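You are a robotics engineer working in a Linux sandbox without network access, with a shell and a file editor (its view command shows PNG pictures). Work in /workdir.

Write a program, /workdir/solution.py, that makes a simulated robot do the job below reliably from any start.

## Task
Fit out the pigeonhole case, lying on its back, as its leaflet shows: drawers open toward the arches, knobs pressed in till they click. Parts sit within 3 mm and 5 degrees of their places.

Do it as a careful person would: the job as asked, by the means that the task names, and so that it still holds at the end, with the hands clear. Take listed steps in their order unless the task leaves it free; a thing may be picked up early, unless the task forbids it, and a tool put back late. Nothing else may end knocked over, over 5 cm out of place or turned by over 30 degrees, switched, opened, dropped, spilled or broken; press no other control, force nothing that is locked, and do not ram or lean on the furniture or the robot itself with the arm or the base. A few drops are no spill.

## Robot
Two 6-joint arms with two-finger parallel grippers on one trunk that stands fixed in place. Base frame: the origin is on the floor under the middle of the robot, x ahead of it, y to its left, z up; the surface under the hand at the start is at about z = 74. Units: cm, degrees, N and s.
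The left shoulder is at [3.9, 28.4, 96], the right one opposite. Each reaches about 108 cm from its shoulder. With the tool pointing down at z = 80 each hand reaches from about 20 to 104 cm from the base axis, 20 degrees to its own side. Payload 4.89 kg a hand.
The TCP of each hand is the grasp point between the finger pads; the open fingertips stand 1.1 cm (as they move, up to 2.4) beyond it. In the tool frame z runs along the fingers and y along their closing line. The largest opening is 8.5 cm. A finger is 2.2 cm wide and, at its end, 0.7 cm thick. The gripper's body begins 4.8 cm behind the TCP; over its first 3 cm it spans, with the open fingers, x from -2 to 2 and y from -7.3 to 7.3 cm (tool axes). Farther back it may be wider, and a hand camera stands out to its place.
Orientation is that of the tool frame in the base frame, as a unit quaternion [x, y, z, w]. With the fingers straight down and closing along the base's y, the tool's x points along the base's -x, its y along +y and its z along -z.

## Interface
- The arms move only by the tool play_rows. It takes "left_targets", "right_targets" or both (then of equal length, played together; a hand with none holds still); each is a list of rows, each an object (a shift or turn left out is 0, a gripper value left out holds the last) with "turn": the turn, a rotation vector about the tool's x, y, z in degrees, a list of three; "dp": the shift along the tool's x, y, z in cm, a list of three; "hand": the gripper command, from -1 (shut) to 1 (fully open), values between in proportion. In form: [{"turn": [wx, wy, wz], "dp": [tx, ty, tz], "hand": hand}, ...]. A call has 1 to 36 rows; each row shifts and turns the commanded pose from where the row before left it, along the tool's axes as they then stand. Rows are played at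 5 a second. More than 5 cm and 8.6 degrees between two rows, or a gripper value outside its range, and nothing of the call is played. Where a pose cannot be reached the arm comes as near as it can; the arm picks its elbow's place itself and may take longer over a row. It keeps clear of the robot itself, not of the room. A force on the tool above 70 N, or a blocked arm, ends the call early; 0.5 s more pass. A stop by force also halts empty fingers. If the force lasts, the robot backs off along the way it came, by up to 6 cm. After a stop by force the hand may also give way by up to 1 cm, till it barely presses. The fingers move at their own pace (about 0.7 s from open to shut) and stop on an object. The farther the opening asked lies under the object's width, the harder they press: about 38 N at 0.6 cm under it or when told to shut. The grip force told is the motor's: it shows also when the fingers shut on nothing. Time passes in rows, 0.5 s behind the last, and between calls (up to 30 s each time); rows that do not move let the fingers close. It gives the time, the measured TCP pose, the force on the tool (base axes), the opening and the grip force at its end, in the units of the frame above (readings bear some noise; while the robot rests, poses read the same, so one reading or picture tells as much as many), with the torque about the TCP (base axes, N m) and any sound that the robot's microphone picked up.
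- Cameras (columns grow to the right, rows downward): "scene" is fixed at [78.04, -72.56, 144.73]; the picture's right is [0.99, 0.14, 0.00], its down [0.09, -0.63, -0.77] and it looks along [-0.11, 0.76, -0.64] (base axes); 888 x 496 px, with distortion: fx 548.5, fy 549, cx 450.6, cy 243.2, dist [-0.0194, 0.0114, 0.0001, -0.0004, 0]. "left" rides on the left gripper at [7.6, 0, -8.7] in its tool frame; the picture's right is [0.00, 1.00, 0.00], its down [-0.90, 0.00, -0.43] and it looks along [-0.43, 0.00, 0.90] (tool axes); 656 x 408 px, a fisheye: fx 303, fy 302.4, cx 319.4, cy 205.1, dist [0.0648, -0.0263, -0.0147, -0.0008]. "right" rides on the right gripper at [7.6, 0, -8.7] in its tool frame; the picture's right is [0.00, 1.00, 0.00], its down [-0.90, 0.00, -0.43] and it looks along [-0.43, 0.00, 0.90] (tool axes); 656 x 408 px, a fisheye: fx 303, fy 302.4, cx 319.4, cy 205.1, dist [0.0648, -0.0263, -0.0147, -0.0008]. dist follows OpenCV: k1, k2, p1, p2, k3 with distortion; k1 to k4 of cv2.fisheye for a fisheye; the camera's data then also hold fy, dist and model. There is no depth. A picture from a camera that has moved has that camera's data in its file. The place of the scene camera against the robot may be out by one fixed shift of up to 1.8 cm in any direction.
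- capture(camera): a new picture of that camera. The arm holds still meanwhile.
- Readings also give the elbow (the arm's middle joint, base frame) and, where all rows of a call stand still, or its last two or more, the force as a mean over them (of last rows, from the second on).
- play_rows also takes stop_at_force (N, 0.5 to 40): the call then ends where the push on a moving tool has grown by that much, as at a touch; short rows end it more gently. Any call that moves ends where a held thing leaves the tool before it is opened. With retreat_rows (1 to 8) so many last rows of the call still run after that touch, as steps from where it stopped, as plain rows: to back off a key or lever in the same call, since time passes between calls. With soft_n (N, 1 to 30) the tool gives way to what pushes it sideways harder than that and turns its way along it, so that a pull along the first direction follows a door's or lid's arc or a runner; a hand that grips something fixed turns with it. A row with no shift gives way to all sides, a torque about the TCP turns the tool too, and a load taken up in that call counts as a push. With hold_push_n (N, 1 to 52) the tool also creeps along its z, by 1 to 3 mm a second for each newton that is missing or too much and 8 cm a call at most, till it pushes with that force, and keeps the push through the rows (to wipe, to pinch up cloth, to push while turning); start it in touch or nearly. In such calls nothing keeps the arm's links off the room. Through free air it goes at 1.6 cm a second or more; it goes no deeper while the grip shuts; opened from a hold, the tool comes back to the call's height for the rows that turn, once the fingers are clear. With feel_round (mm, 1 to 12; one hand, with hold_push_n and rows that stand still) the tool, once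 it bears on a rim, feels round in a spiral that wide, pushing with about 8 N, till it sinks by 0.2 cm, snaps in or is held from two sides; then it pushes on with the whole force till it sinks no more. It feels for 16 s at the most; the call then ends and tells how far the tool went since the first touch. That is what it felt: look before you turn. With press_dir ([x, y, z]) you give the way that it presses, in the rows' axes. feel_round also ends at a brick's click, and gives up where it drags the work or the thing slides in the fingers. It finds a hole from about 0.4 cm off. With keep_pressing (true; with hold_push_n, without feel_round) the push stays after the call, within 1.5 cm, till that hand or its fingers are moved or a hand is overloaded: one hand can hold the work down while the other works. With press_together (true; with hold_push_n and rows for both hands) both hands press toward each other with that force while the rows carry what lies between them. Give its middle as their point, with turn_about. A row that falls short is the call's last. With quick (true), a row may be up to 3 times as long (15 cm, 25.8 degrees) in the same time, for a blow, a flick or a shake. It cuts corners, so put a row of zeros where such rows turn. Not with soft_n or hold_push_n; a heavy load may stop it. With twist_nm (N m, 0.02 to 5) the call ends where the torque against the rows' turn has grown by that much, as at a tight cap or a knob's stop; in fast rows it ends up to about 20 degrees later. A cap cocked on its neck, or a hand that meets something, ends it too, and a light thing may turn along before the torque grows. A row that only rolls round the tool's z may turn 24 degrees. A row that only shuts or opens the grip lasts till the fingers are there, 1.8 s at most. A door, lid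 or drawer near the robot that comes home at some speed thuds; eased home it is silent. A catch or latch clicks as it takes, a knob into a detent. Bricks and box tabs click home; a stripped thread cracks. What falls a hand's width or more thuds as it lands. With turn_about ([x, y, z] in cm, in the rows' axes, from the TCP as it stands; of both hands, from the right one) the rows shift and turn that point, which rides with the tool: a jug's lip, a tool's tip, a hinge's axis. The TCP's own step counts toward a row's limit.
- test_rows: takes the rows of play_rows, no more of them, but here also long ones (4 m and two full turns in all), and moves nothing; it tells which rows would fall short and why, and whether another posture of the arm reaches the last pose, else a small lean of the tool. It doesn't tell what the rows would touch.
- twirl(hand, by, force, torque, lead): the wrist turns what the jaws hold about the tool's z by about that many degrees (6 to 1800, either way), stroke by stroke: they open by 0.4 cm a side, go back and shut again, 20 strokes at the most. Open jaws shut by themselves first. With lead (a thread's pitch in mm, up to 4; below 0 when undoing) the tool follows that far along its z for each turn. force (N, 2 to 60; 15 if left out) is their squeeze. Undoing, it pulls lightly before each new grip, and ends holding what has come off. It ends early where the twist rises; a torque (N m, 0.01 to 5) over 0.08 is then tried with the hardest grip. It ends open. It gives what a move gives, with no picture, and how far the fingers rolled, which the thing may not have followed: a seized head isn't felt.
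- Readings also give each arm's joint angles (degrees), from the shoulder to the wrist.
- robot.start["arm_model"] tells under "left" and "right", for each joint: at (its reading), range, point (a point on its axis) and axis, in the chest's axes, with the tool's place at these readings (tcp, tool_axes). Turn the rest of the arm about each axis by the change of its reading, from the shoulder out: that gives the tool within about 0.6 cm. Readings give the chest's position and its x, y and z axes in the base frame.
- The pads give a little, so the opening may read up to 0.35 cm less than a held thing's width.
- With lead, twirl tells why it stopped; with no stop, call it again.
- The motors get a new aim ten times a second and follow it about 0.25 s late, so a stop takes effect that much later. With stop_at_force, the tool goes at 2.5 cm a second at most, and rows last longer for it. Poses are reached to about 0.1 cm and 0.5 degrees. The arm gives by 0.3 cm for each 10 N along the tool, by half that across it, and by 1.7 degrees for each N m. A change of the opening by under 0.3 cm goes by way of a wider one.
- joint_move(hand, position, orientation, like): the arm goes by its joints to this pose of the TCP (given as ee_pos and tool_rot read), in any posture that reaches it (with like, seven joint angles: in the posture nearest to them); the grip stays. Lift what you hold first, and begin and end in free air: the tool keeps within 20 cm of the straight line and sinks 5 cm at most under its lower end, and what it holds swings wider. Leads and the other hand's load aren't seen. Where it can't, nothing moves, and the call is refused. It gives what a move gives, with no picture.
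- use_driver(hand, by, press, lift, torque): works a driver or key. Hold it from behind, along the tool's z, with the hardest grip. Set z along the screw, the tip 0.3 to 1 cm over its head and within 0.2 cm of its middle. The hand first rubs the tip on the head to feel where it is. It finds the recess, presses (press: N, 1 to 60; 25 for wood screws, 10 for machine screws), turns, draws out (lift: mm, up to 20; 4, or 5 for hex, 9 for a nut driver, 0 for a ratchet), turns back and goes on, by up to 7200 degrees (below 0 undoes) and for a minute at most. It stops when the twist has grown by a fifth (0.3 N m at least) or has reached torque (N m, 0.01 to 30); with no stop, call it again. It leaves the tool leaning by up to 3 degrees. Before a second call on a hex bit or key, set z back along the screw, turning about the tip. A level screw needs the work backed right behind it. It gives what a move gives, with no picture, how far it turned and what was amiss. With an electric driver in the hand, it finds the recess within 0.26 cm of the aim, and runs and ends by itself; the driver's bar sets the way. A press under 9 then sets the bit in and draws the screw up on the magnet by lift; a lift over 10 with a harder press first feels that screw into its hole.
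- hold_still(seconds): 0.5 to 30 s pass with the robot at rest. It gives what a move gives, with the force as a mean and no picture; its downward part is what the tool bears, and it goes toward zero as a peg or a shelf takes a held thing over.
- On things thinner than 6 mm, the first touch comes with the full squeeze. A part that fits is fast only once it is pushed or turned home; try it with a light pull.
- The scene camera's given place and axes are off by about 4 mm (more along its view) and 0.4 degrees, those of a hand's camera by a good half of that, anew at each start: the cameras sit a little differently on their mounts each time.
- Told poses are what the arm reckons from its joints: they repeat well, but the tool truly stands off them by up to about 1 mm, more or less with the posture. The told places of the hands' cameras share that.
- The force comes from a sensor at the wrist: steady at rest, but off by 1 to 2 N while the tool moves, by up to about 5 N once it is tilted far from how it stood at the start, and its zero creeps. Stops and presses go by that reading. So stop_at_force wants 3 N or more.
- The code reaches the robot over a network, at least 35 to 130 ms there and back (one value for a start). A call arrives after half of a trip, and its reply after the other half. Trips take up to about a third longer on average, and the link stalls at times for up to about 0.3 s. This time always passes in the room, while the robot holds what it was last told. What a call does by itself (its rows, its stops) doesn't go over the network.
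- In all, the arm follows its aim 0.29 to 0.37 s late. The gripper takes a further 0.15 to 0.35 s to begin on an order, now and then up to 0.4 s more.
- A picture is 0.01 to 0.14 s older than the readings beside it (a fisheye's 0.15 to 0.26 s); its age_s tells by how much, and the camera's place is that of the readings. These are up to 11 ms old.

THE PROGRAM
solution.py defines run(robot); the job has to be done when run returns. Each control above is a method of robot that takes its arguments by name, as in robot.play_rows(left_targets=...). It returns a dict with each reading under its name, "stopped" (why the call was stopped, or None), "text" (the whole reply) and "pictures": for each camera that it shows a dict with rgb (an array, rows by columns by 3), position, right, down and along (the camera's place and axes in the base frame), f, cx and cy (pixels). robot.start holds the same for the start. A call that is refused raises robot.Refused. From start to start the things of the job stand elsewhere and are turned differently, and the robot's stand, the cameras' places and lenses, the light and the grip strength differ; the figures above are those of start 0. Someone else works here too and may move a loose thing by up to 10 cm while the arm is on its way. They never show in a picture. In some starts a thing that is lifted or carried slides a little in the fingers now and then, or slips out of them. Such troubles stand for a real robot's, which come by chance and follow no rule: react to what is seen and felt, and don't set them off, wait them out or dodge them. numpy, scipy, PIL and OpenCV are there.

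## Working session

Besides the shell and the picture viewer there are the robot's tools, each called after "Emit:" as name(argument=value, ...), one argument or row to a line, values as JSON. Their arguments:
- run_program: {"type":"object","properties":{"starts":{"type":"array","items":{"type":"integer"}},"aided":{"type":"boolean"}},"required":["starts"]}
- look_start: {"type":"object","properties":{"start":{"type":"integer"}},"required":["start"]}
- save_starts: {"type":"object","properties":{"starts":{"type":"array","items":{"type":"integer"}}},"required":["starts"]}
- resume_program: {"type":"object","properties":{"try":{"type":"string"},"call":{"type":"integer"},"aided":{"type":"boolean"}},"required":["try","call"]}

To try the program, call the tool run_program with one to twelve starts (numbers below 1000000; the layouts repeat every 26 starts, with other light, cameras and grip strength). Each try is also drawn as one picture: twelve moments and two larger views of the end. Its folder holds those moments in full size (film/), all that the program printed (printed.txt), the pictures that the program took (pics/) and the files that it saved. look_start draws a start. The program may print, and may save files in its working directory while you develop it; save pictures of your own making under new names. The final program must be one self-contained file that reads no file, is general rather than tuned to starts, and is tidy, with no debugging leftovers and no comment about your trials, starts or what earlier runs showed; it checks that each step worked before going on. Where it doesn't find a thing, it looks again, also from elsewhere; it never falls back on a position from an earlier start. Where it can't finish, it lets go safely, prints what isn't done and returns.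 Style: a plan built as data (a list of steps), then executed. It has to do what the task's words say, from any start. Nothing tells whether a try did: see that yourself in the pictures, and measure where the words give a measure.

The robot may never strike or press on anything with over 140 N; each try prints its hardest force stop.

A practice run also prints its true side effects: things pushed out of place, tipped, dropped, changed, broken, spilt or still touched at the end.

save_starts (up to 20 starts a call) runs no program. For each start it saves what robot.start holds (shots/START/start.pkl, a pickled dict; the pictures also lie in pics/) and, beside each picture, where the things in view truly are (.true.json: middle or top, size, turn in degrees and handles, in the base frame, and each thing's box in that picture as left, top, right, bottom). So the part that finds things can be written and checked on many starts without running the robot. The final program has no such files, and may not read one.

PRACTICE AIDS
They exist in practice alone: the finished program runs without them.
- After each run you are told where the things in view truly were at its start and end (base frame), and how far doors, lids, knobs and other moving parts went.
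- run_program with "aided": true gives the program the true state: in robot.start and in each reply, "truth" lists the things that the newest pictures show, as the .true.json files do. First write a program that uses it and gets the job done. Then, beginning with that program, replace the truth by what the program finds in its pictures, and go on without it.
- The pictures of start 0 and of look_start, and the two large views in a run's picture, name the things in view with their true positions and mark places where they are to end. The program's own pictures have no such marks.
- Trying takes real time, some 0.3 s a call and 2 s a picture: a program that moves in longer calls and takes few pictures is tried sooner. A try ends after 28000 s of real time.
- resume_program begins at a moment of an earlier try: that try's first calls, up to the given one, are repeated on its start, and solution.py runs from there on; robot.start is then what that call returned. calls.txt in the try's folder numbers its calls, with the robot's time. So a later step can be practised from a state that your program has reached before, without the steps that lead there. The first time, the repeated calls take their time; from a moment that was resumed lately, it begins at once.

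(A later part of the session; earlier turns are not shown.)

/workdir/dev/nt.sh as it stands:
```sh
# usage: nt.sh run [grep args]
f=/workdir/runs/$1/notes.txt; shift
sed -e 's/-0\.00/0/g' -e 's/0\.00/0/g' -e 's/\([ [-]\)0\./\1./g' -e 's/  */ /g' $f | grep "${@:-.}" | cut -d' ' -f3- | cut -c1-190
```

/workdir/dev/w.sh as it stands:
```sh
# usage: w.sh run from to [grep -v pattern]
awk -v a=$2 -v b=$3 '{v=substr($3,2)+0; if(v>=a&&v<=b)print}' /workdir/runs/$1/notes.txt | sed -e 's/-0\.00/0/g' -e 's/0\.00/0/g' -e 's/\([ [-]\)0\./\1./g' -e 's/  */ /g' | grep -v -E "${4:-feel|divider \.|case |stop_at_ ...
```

```bash
cd /workdir; for n in 27 49 28 30 32 33 35 38 45 48 51 34; do echo "== $n"; sh dev/nt.sh 022_start$n -E "trouble|EXC|thud|left the|slip" | cut -c1-110 ; done; sh dev/w.sh 022_start30 55 90 "feel|case |stop_at_force|cand|divider" | tail -32
```

```text
== 27
== 49
v119 trouble the knob is not where it was
== 28
v113 trouble the knob is not seen in the fingers
== 30
v53 > play_rows [] stopped in row 13 (right hand): the held thing left the tool; the commanded pose is now the
v53 trouble the slat is not in the fingers
v79 trouble the slat is not in its place
== 32
v66 > play_rows [] stopped in row 13 (right hand): the held thing left the tool; the commanded pose is now the
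v66 trouble the drawer is not in the fingers
== 33
v117 trouble the valance is not in its place
v168 trouble the valance does not go in
v168 trouble no clear way for the right hand
v168 trouble no clear way for the right hand
v168 trouble no clear way for the right hand
v168 trouble no clear way for the right hand
v168 trouble no clear way for the right hand
v168 trouble no clear way for the right hand
v168 trouble no clear way for the right hand
v168 trouble no clear way for the right hand
v168 trouble no clear way for the right hand
v168 trouble no clear way for the right hand
v168 trouble no clear way for the right hand
v168 trouble no clear way for the right hand
v168 trouble no clear way for the right hand
v168 trouble no clear way for the right hand
v168 trouble no clear way for the right hand
== 35
v149 trouble the cornice is not where it was
== 38
v150 trouble the cornice is not where it was
== 45
v53 > play_rows [] stopped in row 11 (right hand): the held thing left the tool; the commanded pose is now the
v53 trouble the slat is not in the fingers
v131 > play_rows [] stopped in row 13 (right hand): the held thing left the tool; the commanded pose is now th
v131 trouble the valance is not in the fingers
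v156 > play_rows [] stopped in row 14 (left hand): the held thing left the tool; the commanded pose is now the
v156 trouble the valance is not in the fingers
== 48
== 51
v127 > play_rows [] heard: thud | stopped in row 23 (right hand): the held thing left the tool; the commanded 
v127 trouble the valance is not in the fingers
v151 > play_rows [] stopped in row 8 (right hand): the held thing left the tool; the commanded pose is now the
v151 trouble the cornice is not in the fingers
== 34
661s c355 v62 pick .79 .85 [.07 .06 -.13 0 -.14 0]
669s c358 v63 pick .58 .65 [-.02 -.09 .06 0 .12 0]
677s c366 v64 shut 7.72 [-.05 0 -.05 0 .12 0] .37 [-.05 0 -.05 0 0 0]
689s c370 v65 held .56 .49 [-.25 .06 -.07 0 .62 0]
692s c373 v66 held .64 .64 [0 .02 0 0 .09 0]
713s c389 v66 shake
730s c398 v66 rest 0 0 0 3.00 3.03
751s c405 v66 push .02 [.70 0 1.00 0 .10 .03]
754s c408 v67 placed .02 .86 [-.05 -.02 0 0 0 -.05]
755s c409 v67 move slat 4.10 right [92.94 -10.28 82.90] 0 G(0.6,2.6,0,0,0.0) 0 10 3.94
762s c413 v68 pick .92 .89 [-.04 -.02 0 0 0 .02]
769s c416 v69 pick .83 .71 [-.01 -.02 0 0 0 -.29]
776s c423 v70 shut .60 [.04 0 -.01 0 -.12 0] .87 [.07 .01 0 0 0 0]
784s c427 v71 held .78 .78 [-.01 0 .01 0 .49 0]
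787s c430 v72 held .76 .76 [0 0 .01 0 .14 0]
828s c457 v72 rest 0 0 0 -.30 .03
836s c462 v72 push 0 [.60 -.70 1.10 .09 .06 .01]
839s c465 v73 placed 0 .88 [-.05 -.09 0 0 0 0]
840s c466 v73 move slat -4.10 left [96.07 -7.17 82.90] 0 G(0.6,2.6,0,0,0.0) 180 40 6.30
862s c473 v74 pick .84 .83 [.04 .07 0 0 0 -.72]
869s c476 v75 pick .53 .53 [0 -.03 0 0 0 .53]
874s c481 v76 shut .60 [.02 0 .02 0 -.11 0] .59 [-.01 -.02 0 0 0 0]
881s c485 v77 held .67 .67 [0 0 -.01 0 -.07 0]
884s c488 v78 held .65 .65 [0 0 -.01 0 -.07 0]
903s c502 v78 shake
924s c514 v78 rest 0 0 0 3.00 2.96
938s c519 v78 push -.03 [.90 -.50 1.80 .06 .10 .03]
940s c522 v79 placed -.03 0 [0 0 0 0 0 0]
940s c522 v79 trouble the slat is not in its place
940s c522 v79 recover slat -4.10 left [79.45 12.59 83.30] 0 G(0.6,2.6,0,0,0.0) 180 40 6.30
989s c551 v88 rummage [.87 .87 .74] [61.71 11.90 83.80] 89.67
989s c551 v88 rummage [.87 .81 .76] [61.71 11.90 83.80] 89.67
```

```bash
cd /workdir; python dev/t63.py valance 022
```

```text
022_27 v118 (7.7,.5,90 L0 p.64 p.65 S.57(0,-.01) H.41(0,.01,.3) H.41(0,0,.2) R.60 P.02 =.56
022_27 v124 (7.7,.5,90 L0 p.65 p.63 S.68(0,.06) H.44(0,0,.4) H.42(0,.01,.4) R.54 P-.02 =.54
022_27 v130 (7.7,.5,90 L0 p.62 p.63 S.61(0,-.01) H.47(0,.01,-.1) H.49(0,-.01,-.2) R.55 P.01 =.59
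022_27 v136 (7.7,.5,90 L10 p.61 p.58 S.53(0,.03) H.44(0,-.01,.6) H.54(.01,.12,-.6) R.58 P-.03 =.62
022_28 v123 (7.7,.5,90 L0 p.65 p.64 S.59(0,.01) H.42(.01,.09,-.4) H.46(-.01,-.08,.7) R.50 P-.02 =.57
022_28 v129 (7.7,.5,90 L10 p.66 p.64 S.63(.01,-.04) H.62(0,0,.5) H.60(0,.02,.6) R.47 P.06 =.58
022_28 v135 (7.7,.5,90 L10 p.66 p.62 S.62(0,-.04) H.55(0,-.01,.4) H.51(0,.02,.5) R.54 P-.02 =.74
022_28 v141 (1.3,.5,0, L0 p.74 p.70 S.64(.01,-.01)
022_28 v144 (7.7,.5,90 L0 p.63 p.64 S.56(0,.01) H.37(.01,.10,-.1) H.47(-.01,-.09,.7) R.61 P.01 =.54
022_32 v123 (7.7,.5,90 L0 p.70 p.65 S.56(0,.01) H.55(0,-.02,-.3) H.57(0,-.01,-.4) R.49 P-.04 =.58
022_32 v129 (7.7,.5,90 L0 p.71 p.65 S.57(0,0) H.37(0,0,.1) H.35(0,0,.2) R.56 P-.03 =.52
022_32 v135 (7.7,.5,90 L0 p.67 p.66 S.56(0,0) H.40(0,0,.1) H.32(0,0,.2) R.57 P-.03 =.61
022_32 v141 (7.7,.5,90 L0 p.72 p.65 S.56(0,-.04) H.40(0,0,-.1) H.40(0,0,-.1) R.57 P-.03 =.49
022_33 v111 (7.7,.5,90 L20 p.73 p.76 S.63(0,.03) H.39(0,-.01,.1) H.37(0,0,.0) R.51 P-.08 =0 TROUBLE
022_33 v151 (7.7,.5,90 L30 p.67 p.67 S.59(0,-.04) H.51(0,-.02,-.2) H.41(0,0,.1) ~ ~ R.84 H.58(.01,.01,-.3) ~ ~ R.85 H.59(.01,0,-8.1) ~ ~ R.97 H.74(-.01,.01,.1) ~ ~ R.98 H.60(.01,.02,.1) ~ ~ R.98 H.68(0,0,-.4) ~ ~ R1.01 H.36(.04,.0
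022_34 v116 (7.7,.5,90 L0 p.67 p.60 S.62(0,0) H.43(0,0,.3) H.43(0,0,.3) R.49 P-.04 =.49
022_34 v122 (7.7,.5,90 L0 p.74 p.70 S.58(0,0) H.41(0,.01,.1) H.40(0,.01,.3) R.56 P-.05 =.44
022_34 v128 (7.7,.5,90 L0 p.66 p.61 S.56(0,.01) H.41(0,.01,-.0) H.36(0,0,.1) R.48 P-.04 =.46
022_34 v134 (7.7,.5,90 L0 p.70 p.69 S.56(0,.02) H.43(0,.01,.2) H.37(0,.01,.2) R.57 P-.06 =.49
022_35 v117 (7.7,.5,90 L0 p.73 p.62 S.55(0,.04) H.41(0,0,.3) H.43(0,0,.3) R.43 P-.09 =.64
022_35 v123 (7.7,.5,90 L0 p.66 p.70 S.55(0,.03) H.46(0,-.02,.2) H.45(0,0,.3) R.52 P-.08 =.47
022_35 v129 (1.3,.5,0, L0 p.73 p.66 S.73(-.01,.01)
022_35 v132 (7.7,.5,90 L0 p.61 p.61 S.60(0,.03) H.41(0,-.01,.3) H.34(0,0,.3) R.43 P-.08 =.47
022_35 v138 (7.7,.5,90 L50 p.68 p.67 S.64(.01,-.07)
022_35 v141 (7.7,.5,90 L0 p.67 p.62 S.51(0,.03) H.44(0,-.01,.1) H.41(0,.01,.2) R.52 P-.09 =.48
022_38 v123 (7.7,.5,90 L0 p.63 p.62 S.56(0,-.01) H.35(0,-.01,.3) H.39(0,0,.2) R.51 P-.03 =.51
022_38 v129 (7.7,.5,90 L0 p.63 p.64 S.54(0,.02) H.51(0,0,.2) H.45(0,0,.2) R.36 P-.06 =.49
022_38 v135 (7.7,.5,90 L0 p.74 p.56 S.46(0,.06) H.36(0,-.02,.3) H.42(0,0,.3) ~ R.48 P-.02 =.63
022_38 v141 (7.7,.5,90 L10 p.62 p.59 S.51(0,-.01) H.43(0,-.01,.3) H.42(0,.01,.5) R.59 P-.02 =.55
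022_45 v128 (7.7,.5,90 L0 p.69 p.67 S.62(0,.02) TROUBLE
022_45 v135 (7.7,.5,90 L0 p.68 p.72 S.57(0,-.06) H.41(0,.02,-.2) H.41(0,0,-.2) R.49 P.01 =.50
022_45 v141 (7.7,.5,90 L0 p.70 p.67 S.56(0,-.04) H.46(0,.02,-.2) H.37(0,-.26,.1) R.34 P0 =.66
022_45 v147 (7.7,.5,90 L0 p.76 p.61 S.57(0,-.01) H.37(0,-.01,.2) H.37(0,.01,.1) R.47 P-.07 =.63
022_45 v153 (7.7,.5,90 L10 p.73 p.64 S.55(0,0) TROUBLE
022_48 v125 (7.7,.5,90 L0 p.72 p.69 S.60(0,.03) H.41(0,-.01,.3) H.32(0,0,.2) R.46 P-.06 =.49
022_48 v131 (7.7,.5,90 L0 p.74 p.64 S.53(0,-.01) H.31(0,.01,.2) H.37(0,0,.3) R.55 P-.04 =.52
022_48 v137 (7.7,.5,90 L20 p.66 p.51 S.27(.01,.01) H.24(.01,.04,-.4) H.25(0,-.25,-.1) ~ ~ R.21 P-.04 =.63
022_48 v143 (1.3,.5,0, L20 p.72 p.63 S.46(-.11,-.01)
022_48 v146 (7.7,.5,90 L0 p.66 p.65 S.47(0,.06) H.37(0,-.05,.2) H.27(0,0,.3) R.48 P-.05 =.45
022_49 v136 (7.7,.5,90 L0 p.68 p.66 S.60(0,.05) H.44(.01,.02,.2) H.40(0,-.02,.3) R.47 P-.07 =.58
022_49 v142 (7.7,.5,90 L0 p.65 p.64 S.67(0,.01) H.45(0,0,-.0) H.38(0,0,.3) R.44 P-.07 =.53
022_49 v148 (7.7,.5,90 L0 p.66 p.64 S.61(0,0) H.36(0,-.01,.1) H.42(0,0,.2) R.49 P-.07 =.61
022_49 v154 (7.7,.5,90 L10 p.66 p.66 S.61(0,0) H.46(0,0,-.0) H.44(0,0,.0) R.49 P-.05 =.72
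022_51 v112 (7.7,.5,90 L20 p.72 p.69 S.62(0,-.04) H.44(-.01,-.03,.1) H.53(0,0,-.1) ~ R.47 P-.02 =.67
022_51 v118 (7.7,.5,90 L0 p.74 p.67 S.54(0,.01) H.28(0,0,.2) H.35(0,0,.2) R.53 P-.01 =.53
022_51 v124 (7.7,.5,90 L0 p.67 p.66 S.56(0,-.03) TROUBLE
022_51 v131 (7.7,.5,90 L0 p.75 p.66 S.58(0,.05) H.32(0,-.03,.3) H.40(0,0,.2) R.49 P.01 =.60
022_51 v137 (1.3,.5,0, L10 p.71 p.62 S.67(.04,-.04)
022_51 v140 (7.7,.5,90 L0 p.74 p.67 S.54(0,.01) H.32(0,0,.1) H.39(0,0,.3) R.45 P-.02 =.47
```

```bash
cd /workdir && wc -l src/*.py && cat src/80_fitter.py
```

```text
   24 src/00_head.py
  111 src/10_geometry.py
  190 src/20_arm.py
  187 src/30_view.py
  195 src/40_shapes.py
   68 src/45_rods.py
  206 src/50_parts.py
  211 src/60_bench.py
  185 src/70_finder.py
  163 src/75_planner.py
  368 src/80_fitter.py
 1908 total
# -------------------------------------------------------------------- fitting the parts

# Ways to try a part that does not go in: along x, along y, and with its ends swung apart.
SHAKES = [(0, 0, 1), (0, 0, -1), (0, 1, 0), (0, -1, 0), (1, 0, 0), (-1, 0, 0), (0, 0, 0)]
NUDGES = [(0, 0, 0), (0, 0, 0), *SHAKES, (0, 1, 1), (0, -1, -1), (0, 1, -1), (0, -1, 1)]
HOVER = 1.3     # a part is aimed from this far over where it meets the case


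def nudge(kind, way, size):
    x, y, swing = np.array(way) * size
    return shift(x, y) @ turn(z=np.degrees(swing / max(kind.length / 2, 4.5)))


class Fitter:
    """Works through the plan, one part at a time."""

    def __init__(self, bench):
        self.bench, self.finder, self.planner = bench, Finder(bench), Planner(bench)

    # ---- taking a part up and setting it down

    @staticmethod
    def just_over(part, grasp, opening):
        """The pose over a grasp, along the pads, at which the fingertips are clear of the part."""
        rise = UP - grasp[:3, 1] * grasp[2, 1]
        depth = highest(part.boxes) - lowest(grasp @ hand_boxes(round(opening, 1))[:2])
        return shift(*rise / rise[2] * (depth + 1.1)) @ grasp

    def pick(self, move):
        """Looks at the part on the way down to it, grips it and lifts it."""
        bench, arm, part, grip = self.bench, move.arm, move.part, move.grip
        kind, others, views = part.kind, bench.boxes(part), []
        if kind is CORNICE and move.place is not None:
            for x in (-13, 13):
                views += bench.look_at(arm, moved(part.pose, (x, 0, 0)), TABLE + 18,
                                       heading(part.pose) + np.array([90, -90, 45, -45, 0, 180]))
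        grasp = part.pose @ grip.swing @ move.hold
        bench.travel(arm, arm.lifted(self.just_over(part, grasp, grip.opening), grip.opening))
        arm.grip(grip.opening)
        for descend in (True, False):
            views.append(arm.look())
            pose, support = self.finder.measure(views, kind, part.pose, others, 6)
            near = fit(views[-1:], kind.shape, pose, (0.1, 0.1, 0.1, 0, 0, 0), others, (3,))[0]
            seen = agreement(views[-1], kind.shape, near, others)
            note("pick", support, seen, as_step(inverse(part.pose) @ pose))
            if support < 0.33 or seen < 0.25:
                raise Trouble(f"the {kind.name} is not where it was")
            part.pose = pose
            grasp = pose @ grip.swing @ move.hold
            if descend:
                near = self.just_over(part, grasp, grip.opening)
                over = arm.lifted(near, grip.opening)
                arm.play(line(arm.pose, over) + line(over, near, 0.5) + line(near, grasp, 0.2),
                         stop_at_force=5)
                if distance(arm.pose, grasp) > 0.4:
                    raise Trouble(f"the fingers met something beside the {kind.name}")
        arm.settle(grasp)
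        arm.grip(0)
        off = as_step(inverse(grasp) @ arm.pose) * (1, 0, 1, 0, 1, 0)
        self.check_held(move)
        view, spread = arm.look(), (0.07, 0.03, 0, kind is KNOB, 0, 0)
        pose, support = fit([view], kind.shape, view.hand @ inverse(move.hold @ as_pose(off)), spread,
                            others, pivot=grip.pivot)
        note("shut", arm.opening, off, support, as_step(move.hold @ as_pose(off) @ inverse(view.hand) @ pose))
        if support < 0.15:
            raise Trouble(f"the {kind.name} is not seen in the fingers")
        arm.load = Thing(kind, inverse(view.hand) @ pose)
        bench.things.remove(part)
        clear = shift(z=2.5) @ arm.pose
        arm.play(line(arm.pose, clear, 0.5)
                 + line(clear, arm.lifted(clear, grip.opening, arm.load.boxes), 1.5))
        self.check_held(move)

    @staticmethod
    def holds(move):
        return abs(move.arm.opening + 0.05 - move.grip.width) < move.grip.slack

    def check_held(self, move):
        if not self.holds(move):
            raise Trouble(f"the {move.part.kind.name} is not in the fingers")

    def in_hand(self, move, view, doubtful):
        """Measures how the part sits in the fingers: it may have slid or swung round."""
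        kind, pivot, others = move.part.kind, move.grip.pivot, self.bench.boxes()
        last, spread = view.hand @ move.arm.load.pose, (0.02, 0.03, 0.06, kind is KNOB, 1, 0)
        slides, pitches = [(0, z) for z in np.arange(0, min(move.grip.depth, 1.1), 0.25)], [0]
        if doubtful:
            slides += [(x, 0) for x in (-0.6, -0.3, 0.3, 0.6)]
            pitches += [-2.5, 2.5, -5, 5, -8, 8]
        tried = []
        for (x, z), pitch in itertools.product(slides, pitches):
            guess = shift(z=-z) @ last @ pivot @ shift(x) @ turn(y=pitch) @ inverse(pivot)
            pose = fit([view], kind.shape, guess, spread, others, (4, 3, 2), pivot=pivot)[0]
            doubt = 0.15 * bool(x or z) + 0.015 * abs(pitch)
            tried.append((agreement(view, kind.shape, pose, others) - doubt, pose))
        score, pose = max(tried, key=lambda entry: entry[0])
        note("held", score, tried[0][0], as_step(inverse(last @ pivot) @ pose @ pivot))
        move.arm.load.pose = inverse(view.hand) @ pose

    def let_go(self, move):
        """Opens the fingers and raises them just over the part."""
        arm, part = move.arm, move.part
        part.pose, arm.load = arm.pose @ arm.load.pose, None
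        self.bench.things.append(part)
        arm.grip(move.grip.opening)
        arm.move(shift(z=0.4) @ self.just_over(part, arm.pose, move.grip.opening), 1.0)

    def set_down(self, move, spot):
        """Puts the part on the table, or back into its rack."""
        arm, kind = move.arm, move.part.kind
        entry = 1.5 if kind.rack else 0.2
        over = shift(z=entry + HOVER) @ spot @ inverse(arm.load.pose)
        self.bench.travel(arm, arm.lifted(over, move.grip.opening, arm.load.boxes))
        self.check_held(move)
        arm.move(over, 0.5, stop_at_force=5)
        self.feel_in(arm, spot, entry, -0.3)
        self.check_held(move)
        self.let_go(move)
        move.part.pose = spot

    # ---- putting it in

    def sight(self, view, place):
        """Measures the case anew, and the parts round a place; returns where the part belongs."""
        bench, case, kind = self.bench, self.bench.case, view.arm.load.kind
        blockers = stack(view.hand @ view.arm.load.boxes,
                         *[thing.boxes for thing in bench.things if thing.kind is KNOB])
        pose, support = fit([view], CASE.shape, case.pose, (0.15, 0.15, 0, 0, 0, 0.4), blockers)
        note("case", support, as_step(inverse(case.pose) @ pose))
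        if support < 0.35:
            raise Trouble("the case is not where it was")
        bench.place_case(pose)
        home = case.pose @ place
        if kind is KNOB:
            front = case.pose @ shift(*place[:2, 3])
            pose, support = fit([view], DRAWER_FRONT, front, (0.1, 0.1, 0, 0, 0, 0.5), blockers, (4, 3, 2))
            note("front", support, as_step(inverse(front) @ pose))
            return shift(*(pose - front)[:3, 3]) @ home
        if kind not in (SLAT, DRAWER, VALANCE):
            return home
        plays = np.zeros((2, 2))        # how the dividers on either side sit in their grooves
        for thing in bench.things:
            aside = moved(inverse(home), thing.pose[:3, 3])[0]
            if thing.kind is DIVIDER and abs(aside) < 5:
                thing.pose, support = fit([view], DIVIDER_EDGE, thing.pose, (0.05, 0.1, 0, 0, 0, 0.2),
                                          blockers, (4, 3, 2))
                x, y, _ = moved(inverse(case.pose), thing.pose[:3, 3])
                plays[int(aside > 0)] = np.clip((x - 8.2 * round(x / 8.2), y + 0.2), -0.12, 0.12)
                note("  divider", support, x, y)
        plays[:, 1] *= 1 if kind is SLAT else 0.5
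        return home @ shift(*plays.mean(0)) @ turn(z=np.degrees((plays[1, 1] - plays[0, 1]) / 7.8))

    @staticmethod
    def feel_in(arm, home, entry, end):
        """Lowers the part from `entry` to `end` over its home, giving way where it is pushed.

        Where it stops short it is shaken a little.  Returns how high it has come to rest.
        """
        kind = arm.load.kind
        foot, aim = (pose @ shift(z=-kind.height) for pose in (arm.load.pose, home))
        start = shift(z=entry + 0.3) @ aim @ inverse(foot)
        arm.move(shift(z=max(0, arm.pose[2, 3] - start[2, 3])) @ start, 0.5)
        if arm.move(start, 0.1, stop_at_force=3.5):
            return (arm.pose @ foot - aim)[2, 3]
        arm.settle(start, foot)
        arm.wait()
        free, touched, heights, shakes = arm.wrench, False, [], 0
        for _ in range(70):
            now = arm.pose @ foot
            height = now[2, 3] - aim[2, 3]
            force, twist, pivoting = arm.contact(free, now[:3, 3])
            guided = height < entry - 1
            firm, press = (6, force[2]) if guided else (3, max(force[2], pivoting / 5.5))
            note("   feel", as_step(inverse(aim) @ now), force, twist, pivoting)
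            heights = heights + [height] if press > 0.6 * firm else []
            stalled = len(heights) > 2 and heights[-3] - height < 0.04
            if height < end + 0.05 or (stalled and (shakes > 1 or height < max(end + 0.15, 0.15, entry - 3))):
                break
            if stalled:
                note("   shake")
                shakes, heights = shakes + 1, []
                arm.step(*[now @ nudge(kind, way, 0.1 + 0.06 * shakes) @ inverse(foot)
                           for way in SHAKES for _ in range(2)])
                continue
            touched = touched or press > 1.5 or height < entry - 0.3
            if touched:
                push = np.r_[force[:2], 0.6 * twist / max(kind.length / 2, 6)]
                give = 0.03 * (push - push.clip(-0.35, 0.35)).clip(-3, 3)
                goal = shift(*give[:2]) @ now @ nudge(kind, (0, 0, 1), give[2].clip(-0.04, 0.04))
            else:
                goal = now @ as_pose(0.7 * as_step(inverse(now) @ shift(z=height) @ aim))
            if guided and height > max(end, 0) + 0.9 and press < 4:
                goal = shift(z=-min(2.5, height - max(end, 0) - 0.3)) @ goal
                if arm.play(line(arm.pose, goal @ inverse(foot), 0.3) + [goal @ inverse(foot)] * 2,
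                            stop_at_force=8):
                    return (arm.pose @ foot - aim)[2, 3]
            else:
                pace = 0.2 if height < entry - 0.35 and press < 1.2 else 0.03 * (firm + 0.5 - press)
                arm.step(shift(z=-np.clip(pace, -0.05, height - end)) @ goal @ inverse(foot))
        return height

    def insert(self, move):
        """Brings the part over its place, aims it by sight and feels it in."""
        bench, arm, kind = self.bench, move.arm, move.part.kind
        turned = turn(z=45 * round((heading(move.goal) - heading(bench.case.pose)) / 45))
        home, nudges = bench.case.pose @ move.place @ turned, iter(NUDGES)

        def tool(height):
            return shift(z=height) @ home @ inverse(arm.load.pose)

        bench.travel(arm, arm.lifted(tool(kind.entry + 2.5), move.grip.opening, arm.load.boxes))
        for attempt in range(len(NUDGES) + 1):
            self.check_held(move)
            view = arm.look()
            self.in_hand(move, view, attempt > 1)
            home = self.sight(view, move.place) @ turned
            if not attempt:
                arm.move(tool(kind.entry + HOVER), 0.5, stop_at_force=6)
                continue
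            arm.clicked, way = False, next(nudges)
            end, deep = move.proud or -0.3, 0.33
            if kind.flush:      # it is in once the fingertips are down on the rim
                end = RIM - lowest(tool(0) @ hand_boxes(move.grip.width)[:2])
                deep = end + 0.16
            height = self.feel_in(arm, home @ nudge(kind, way, 0.22), kind.entry, end)
            note("rest", way, end, height)
            if height < max(kind.entry - 3, deep) or arm.clicked:
                self.check_held(move)
                return home
            if height > kind.entry + 0.2:       # it hangs lower than was thought
                arm.load.pose, height = arm.load.pose @ shift(z=kind.entry - height), kind.entry
                nudges = iter(NUDGES)
            arm.move(shift(z=kind.entry + HOVER - height) @ arm.pose, 0.4)
        raise Trouble(f"the {kind.name} does not go in")

    @staticmethod
    def click_in(arm):
        """Presses the knob harder and harder till it clicks."""
        for force in (8, 14, 22, 30):
            if arm.clicked:
                return
            arm.play([arm.pose] * 6, hold_push_n=force, press_dir=(-arm.pose[2, :3]).tolist())
            note("press", force, arm.pose[2, 3], arm.wrench)
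        if not arm.clicked:
            raise Trouble("the knob does not click")

    @staticmethod
    def push_home(arm, kind, home):
        """Pushes a part down with the shut fingers; returns how far over its home they meet it."""
        arm.grip(0)
        corner = shift(1.1 * np.clip(-10 * arm.pose[2, 0], -1, 1), 0, fingertip(0))
        goal = shift(*moved(home, kind.thumb) - (arm.pose @ corner)[:3, 3]) @ arm.pose
        arm.move(shift(z=arm.pose[2, 3] - goal[2, 3]) @ goal)
        for size, force in ((0, 4), (0.15, 6), (0.3, 10), (0.45, 15))[:4 if kind.tall else 2]:
            if size:
                arm.step(*[shift(*home[:3, :2] @ way[:2] * size) @ arm.pose
                           for way in SHAKES[2:] for _ in range(2)])
            arm.move(shift(z=goal[2, 3] - 0.45 - arm.pose[2, 3]) @ arm.pose, 0.15, stop_at_force=force)
            height = arm.pose[2, 3] - goal[2, 3]
            note("push", height, arm.wrench)
            if height < 0.2:
                break
        arm.move(shift(z=3) @ arm.pose, 1.5)
        return height

    def fit_in(self, move):
        """Fits the part that is in the fingers, and checks by touch and sight that it is home."""
        bench, arm, part, kind = self.bench, move.arm, move.part, move.part.kind
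        home = self.insert(move)
        if kind is KNOB:
            self.click_in(arm)
        self.let_go(move)
        if slope(-arm.pose[:3, 2]) > 52:
            bench.travel(arm, shift(z=3) @ arm.pose @ turn(y=-40 * np.sign(arm.pose[2, 0])))
        height = 0.0 if kind is KNOB else self.push_home(arm, kind, home)
        view = arm.look()
        part.pose = home if height < 0.25 else shift(z=height) @ home
        pose, support = fit([view], kind.shape, part.pose, (0.1, 0.1, 0, 0, 0, 0.5), bench.boxes(part), (4, 3, 2))
        note("placed", height, support, as_step(inverse(home) @ pose))
        if height < -0.3 or support < 0.25:
            raise Trouble(f"the {kind.name} is not in its place")
        part.fitted = height < 0.25     # one that has stuck is taken out and fitted again

    # ---- one step of the plan

    def withdraw(self, arm):
        arm.move(arm.lifted(arm.pose, arm.opening, arm.load.boxes if arm.load else stack()), 1.5)

    def look_again(self, part):
        """Forgets where a part was thought to be, and finds it anew."""
        self.bench.things = [thing for thing in self.bench.things if thing is not part]
        self.finder.seek(part.kind, (part.pose @ part.kind.middle)[:3, 3] * (1, 1, 0) + (0, 0, TABLE + 3))

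    def carry_out(self, move):
        self.bench.calibrate(move.arm)
        fallen = move.part.tilt > 2
        self.pick(move)
        if move.place is None:
            self.set_down(move, move.goal)
        else:
            self.fit_in(move)
        self.withdraw(move.arm)
        if fallen and move.place is None:
            self.look_again(move.part)

    def recover(self, move):
        """After a mishap: empties the hand, and finds again what may have moved."""
        arm, part = move.arm, move.part
        if arm.load and self.holds(move):
            self.withdraw(arm)
            self.set_down(move, self.planner.parking(move))
            self.withdraw(arm)
            self.bench.fit_case(self.bench.case.pose)
            return
        if arm.load:
            part.pose, arm.load = arm.pose @ arm.load.pose, None
        arm.grip(move.grip.opening)
        self.withdraw(arm)
        if not part.fitted:
            self.look_again(part)

    def work(self, kind, places):
        """Fits a part of this kind in each of the places, and strikes those off."""
        self.finder.take_stock(kind)
        failed = None
        for _ in range(3 * len(places) + 6):
            move = failed or self.planner.plan(kind, places)
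            note("recover" if failed else "move", kind.name, move.place is None or move.place[0, 3], move.arm.name, move.part.pose[:3, 3], move.part.tilt, move.grip, heading(move.hold), slope(-(move.part.pose @ move.hold)[:3, 2]), move.cost)
            try:
                (self.recover if failed else self.carry_out)(move)
                failed = None
            except Trouble as trouble:
                note("trouble", trouble)
                failed = move
                self.planner.shunned.append(move)
            if move.part.fitted:
                places[:] = [place for place in places if place is not move.place]
            if not places:
                return
        raise Trouble(f"too much went wrong with the {kind.name}")

    def stand_clear(self):
        """Lowers what is still held till it rests, lets go, and takes the hands away."""
        for arm in self.bench.arms:
            with contextlib.suppress(Trouble):
                if arm.load:
                    drop = lowest(arm.pose @ arm.load.boxes) - TABLE
                    arm.move(shift(z=-drop) @ arm.pose, 0.5, stop_at_force=4)
                    arm.grip(min(WIDE_OPEN, arm.opening + 1.4))
                    arm.load = None
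                self.withdraw(arm)
                if distance(arm.pose, arm.rest) > 2:
                    self.bench.travel(arm, arm.rest)


def run(robot):
    bench = Bench(robot)
    fitter = Fitter(bench)
    steps = [(kind, list(places)) for kind, places in PLAN]
    try:
        bench.explore()
        fitter.finder.take_stock(DIVIDER, SLAT, DRAWER, HOLDER, CORNICE, VALANCE, KNOB)
        for kind, places in steps:
            fitter.work(kind, places)
    except Trouble as trouble:
        print(f"Stopped: {trouble}.  Not fitted:",
              ", ".join(f"{len(places)} x {kind.name}" for kind, places in steps if places))
    fitter.stand_clear()
```

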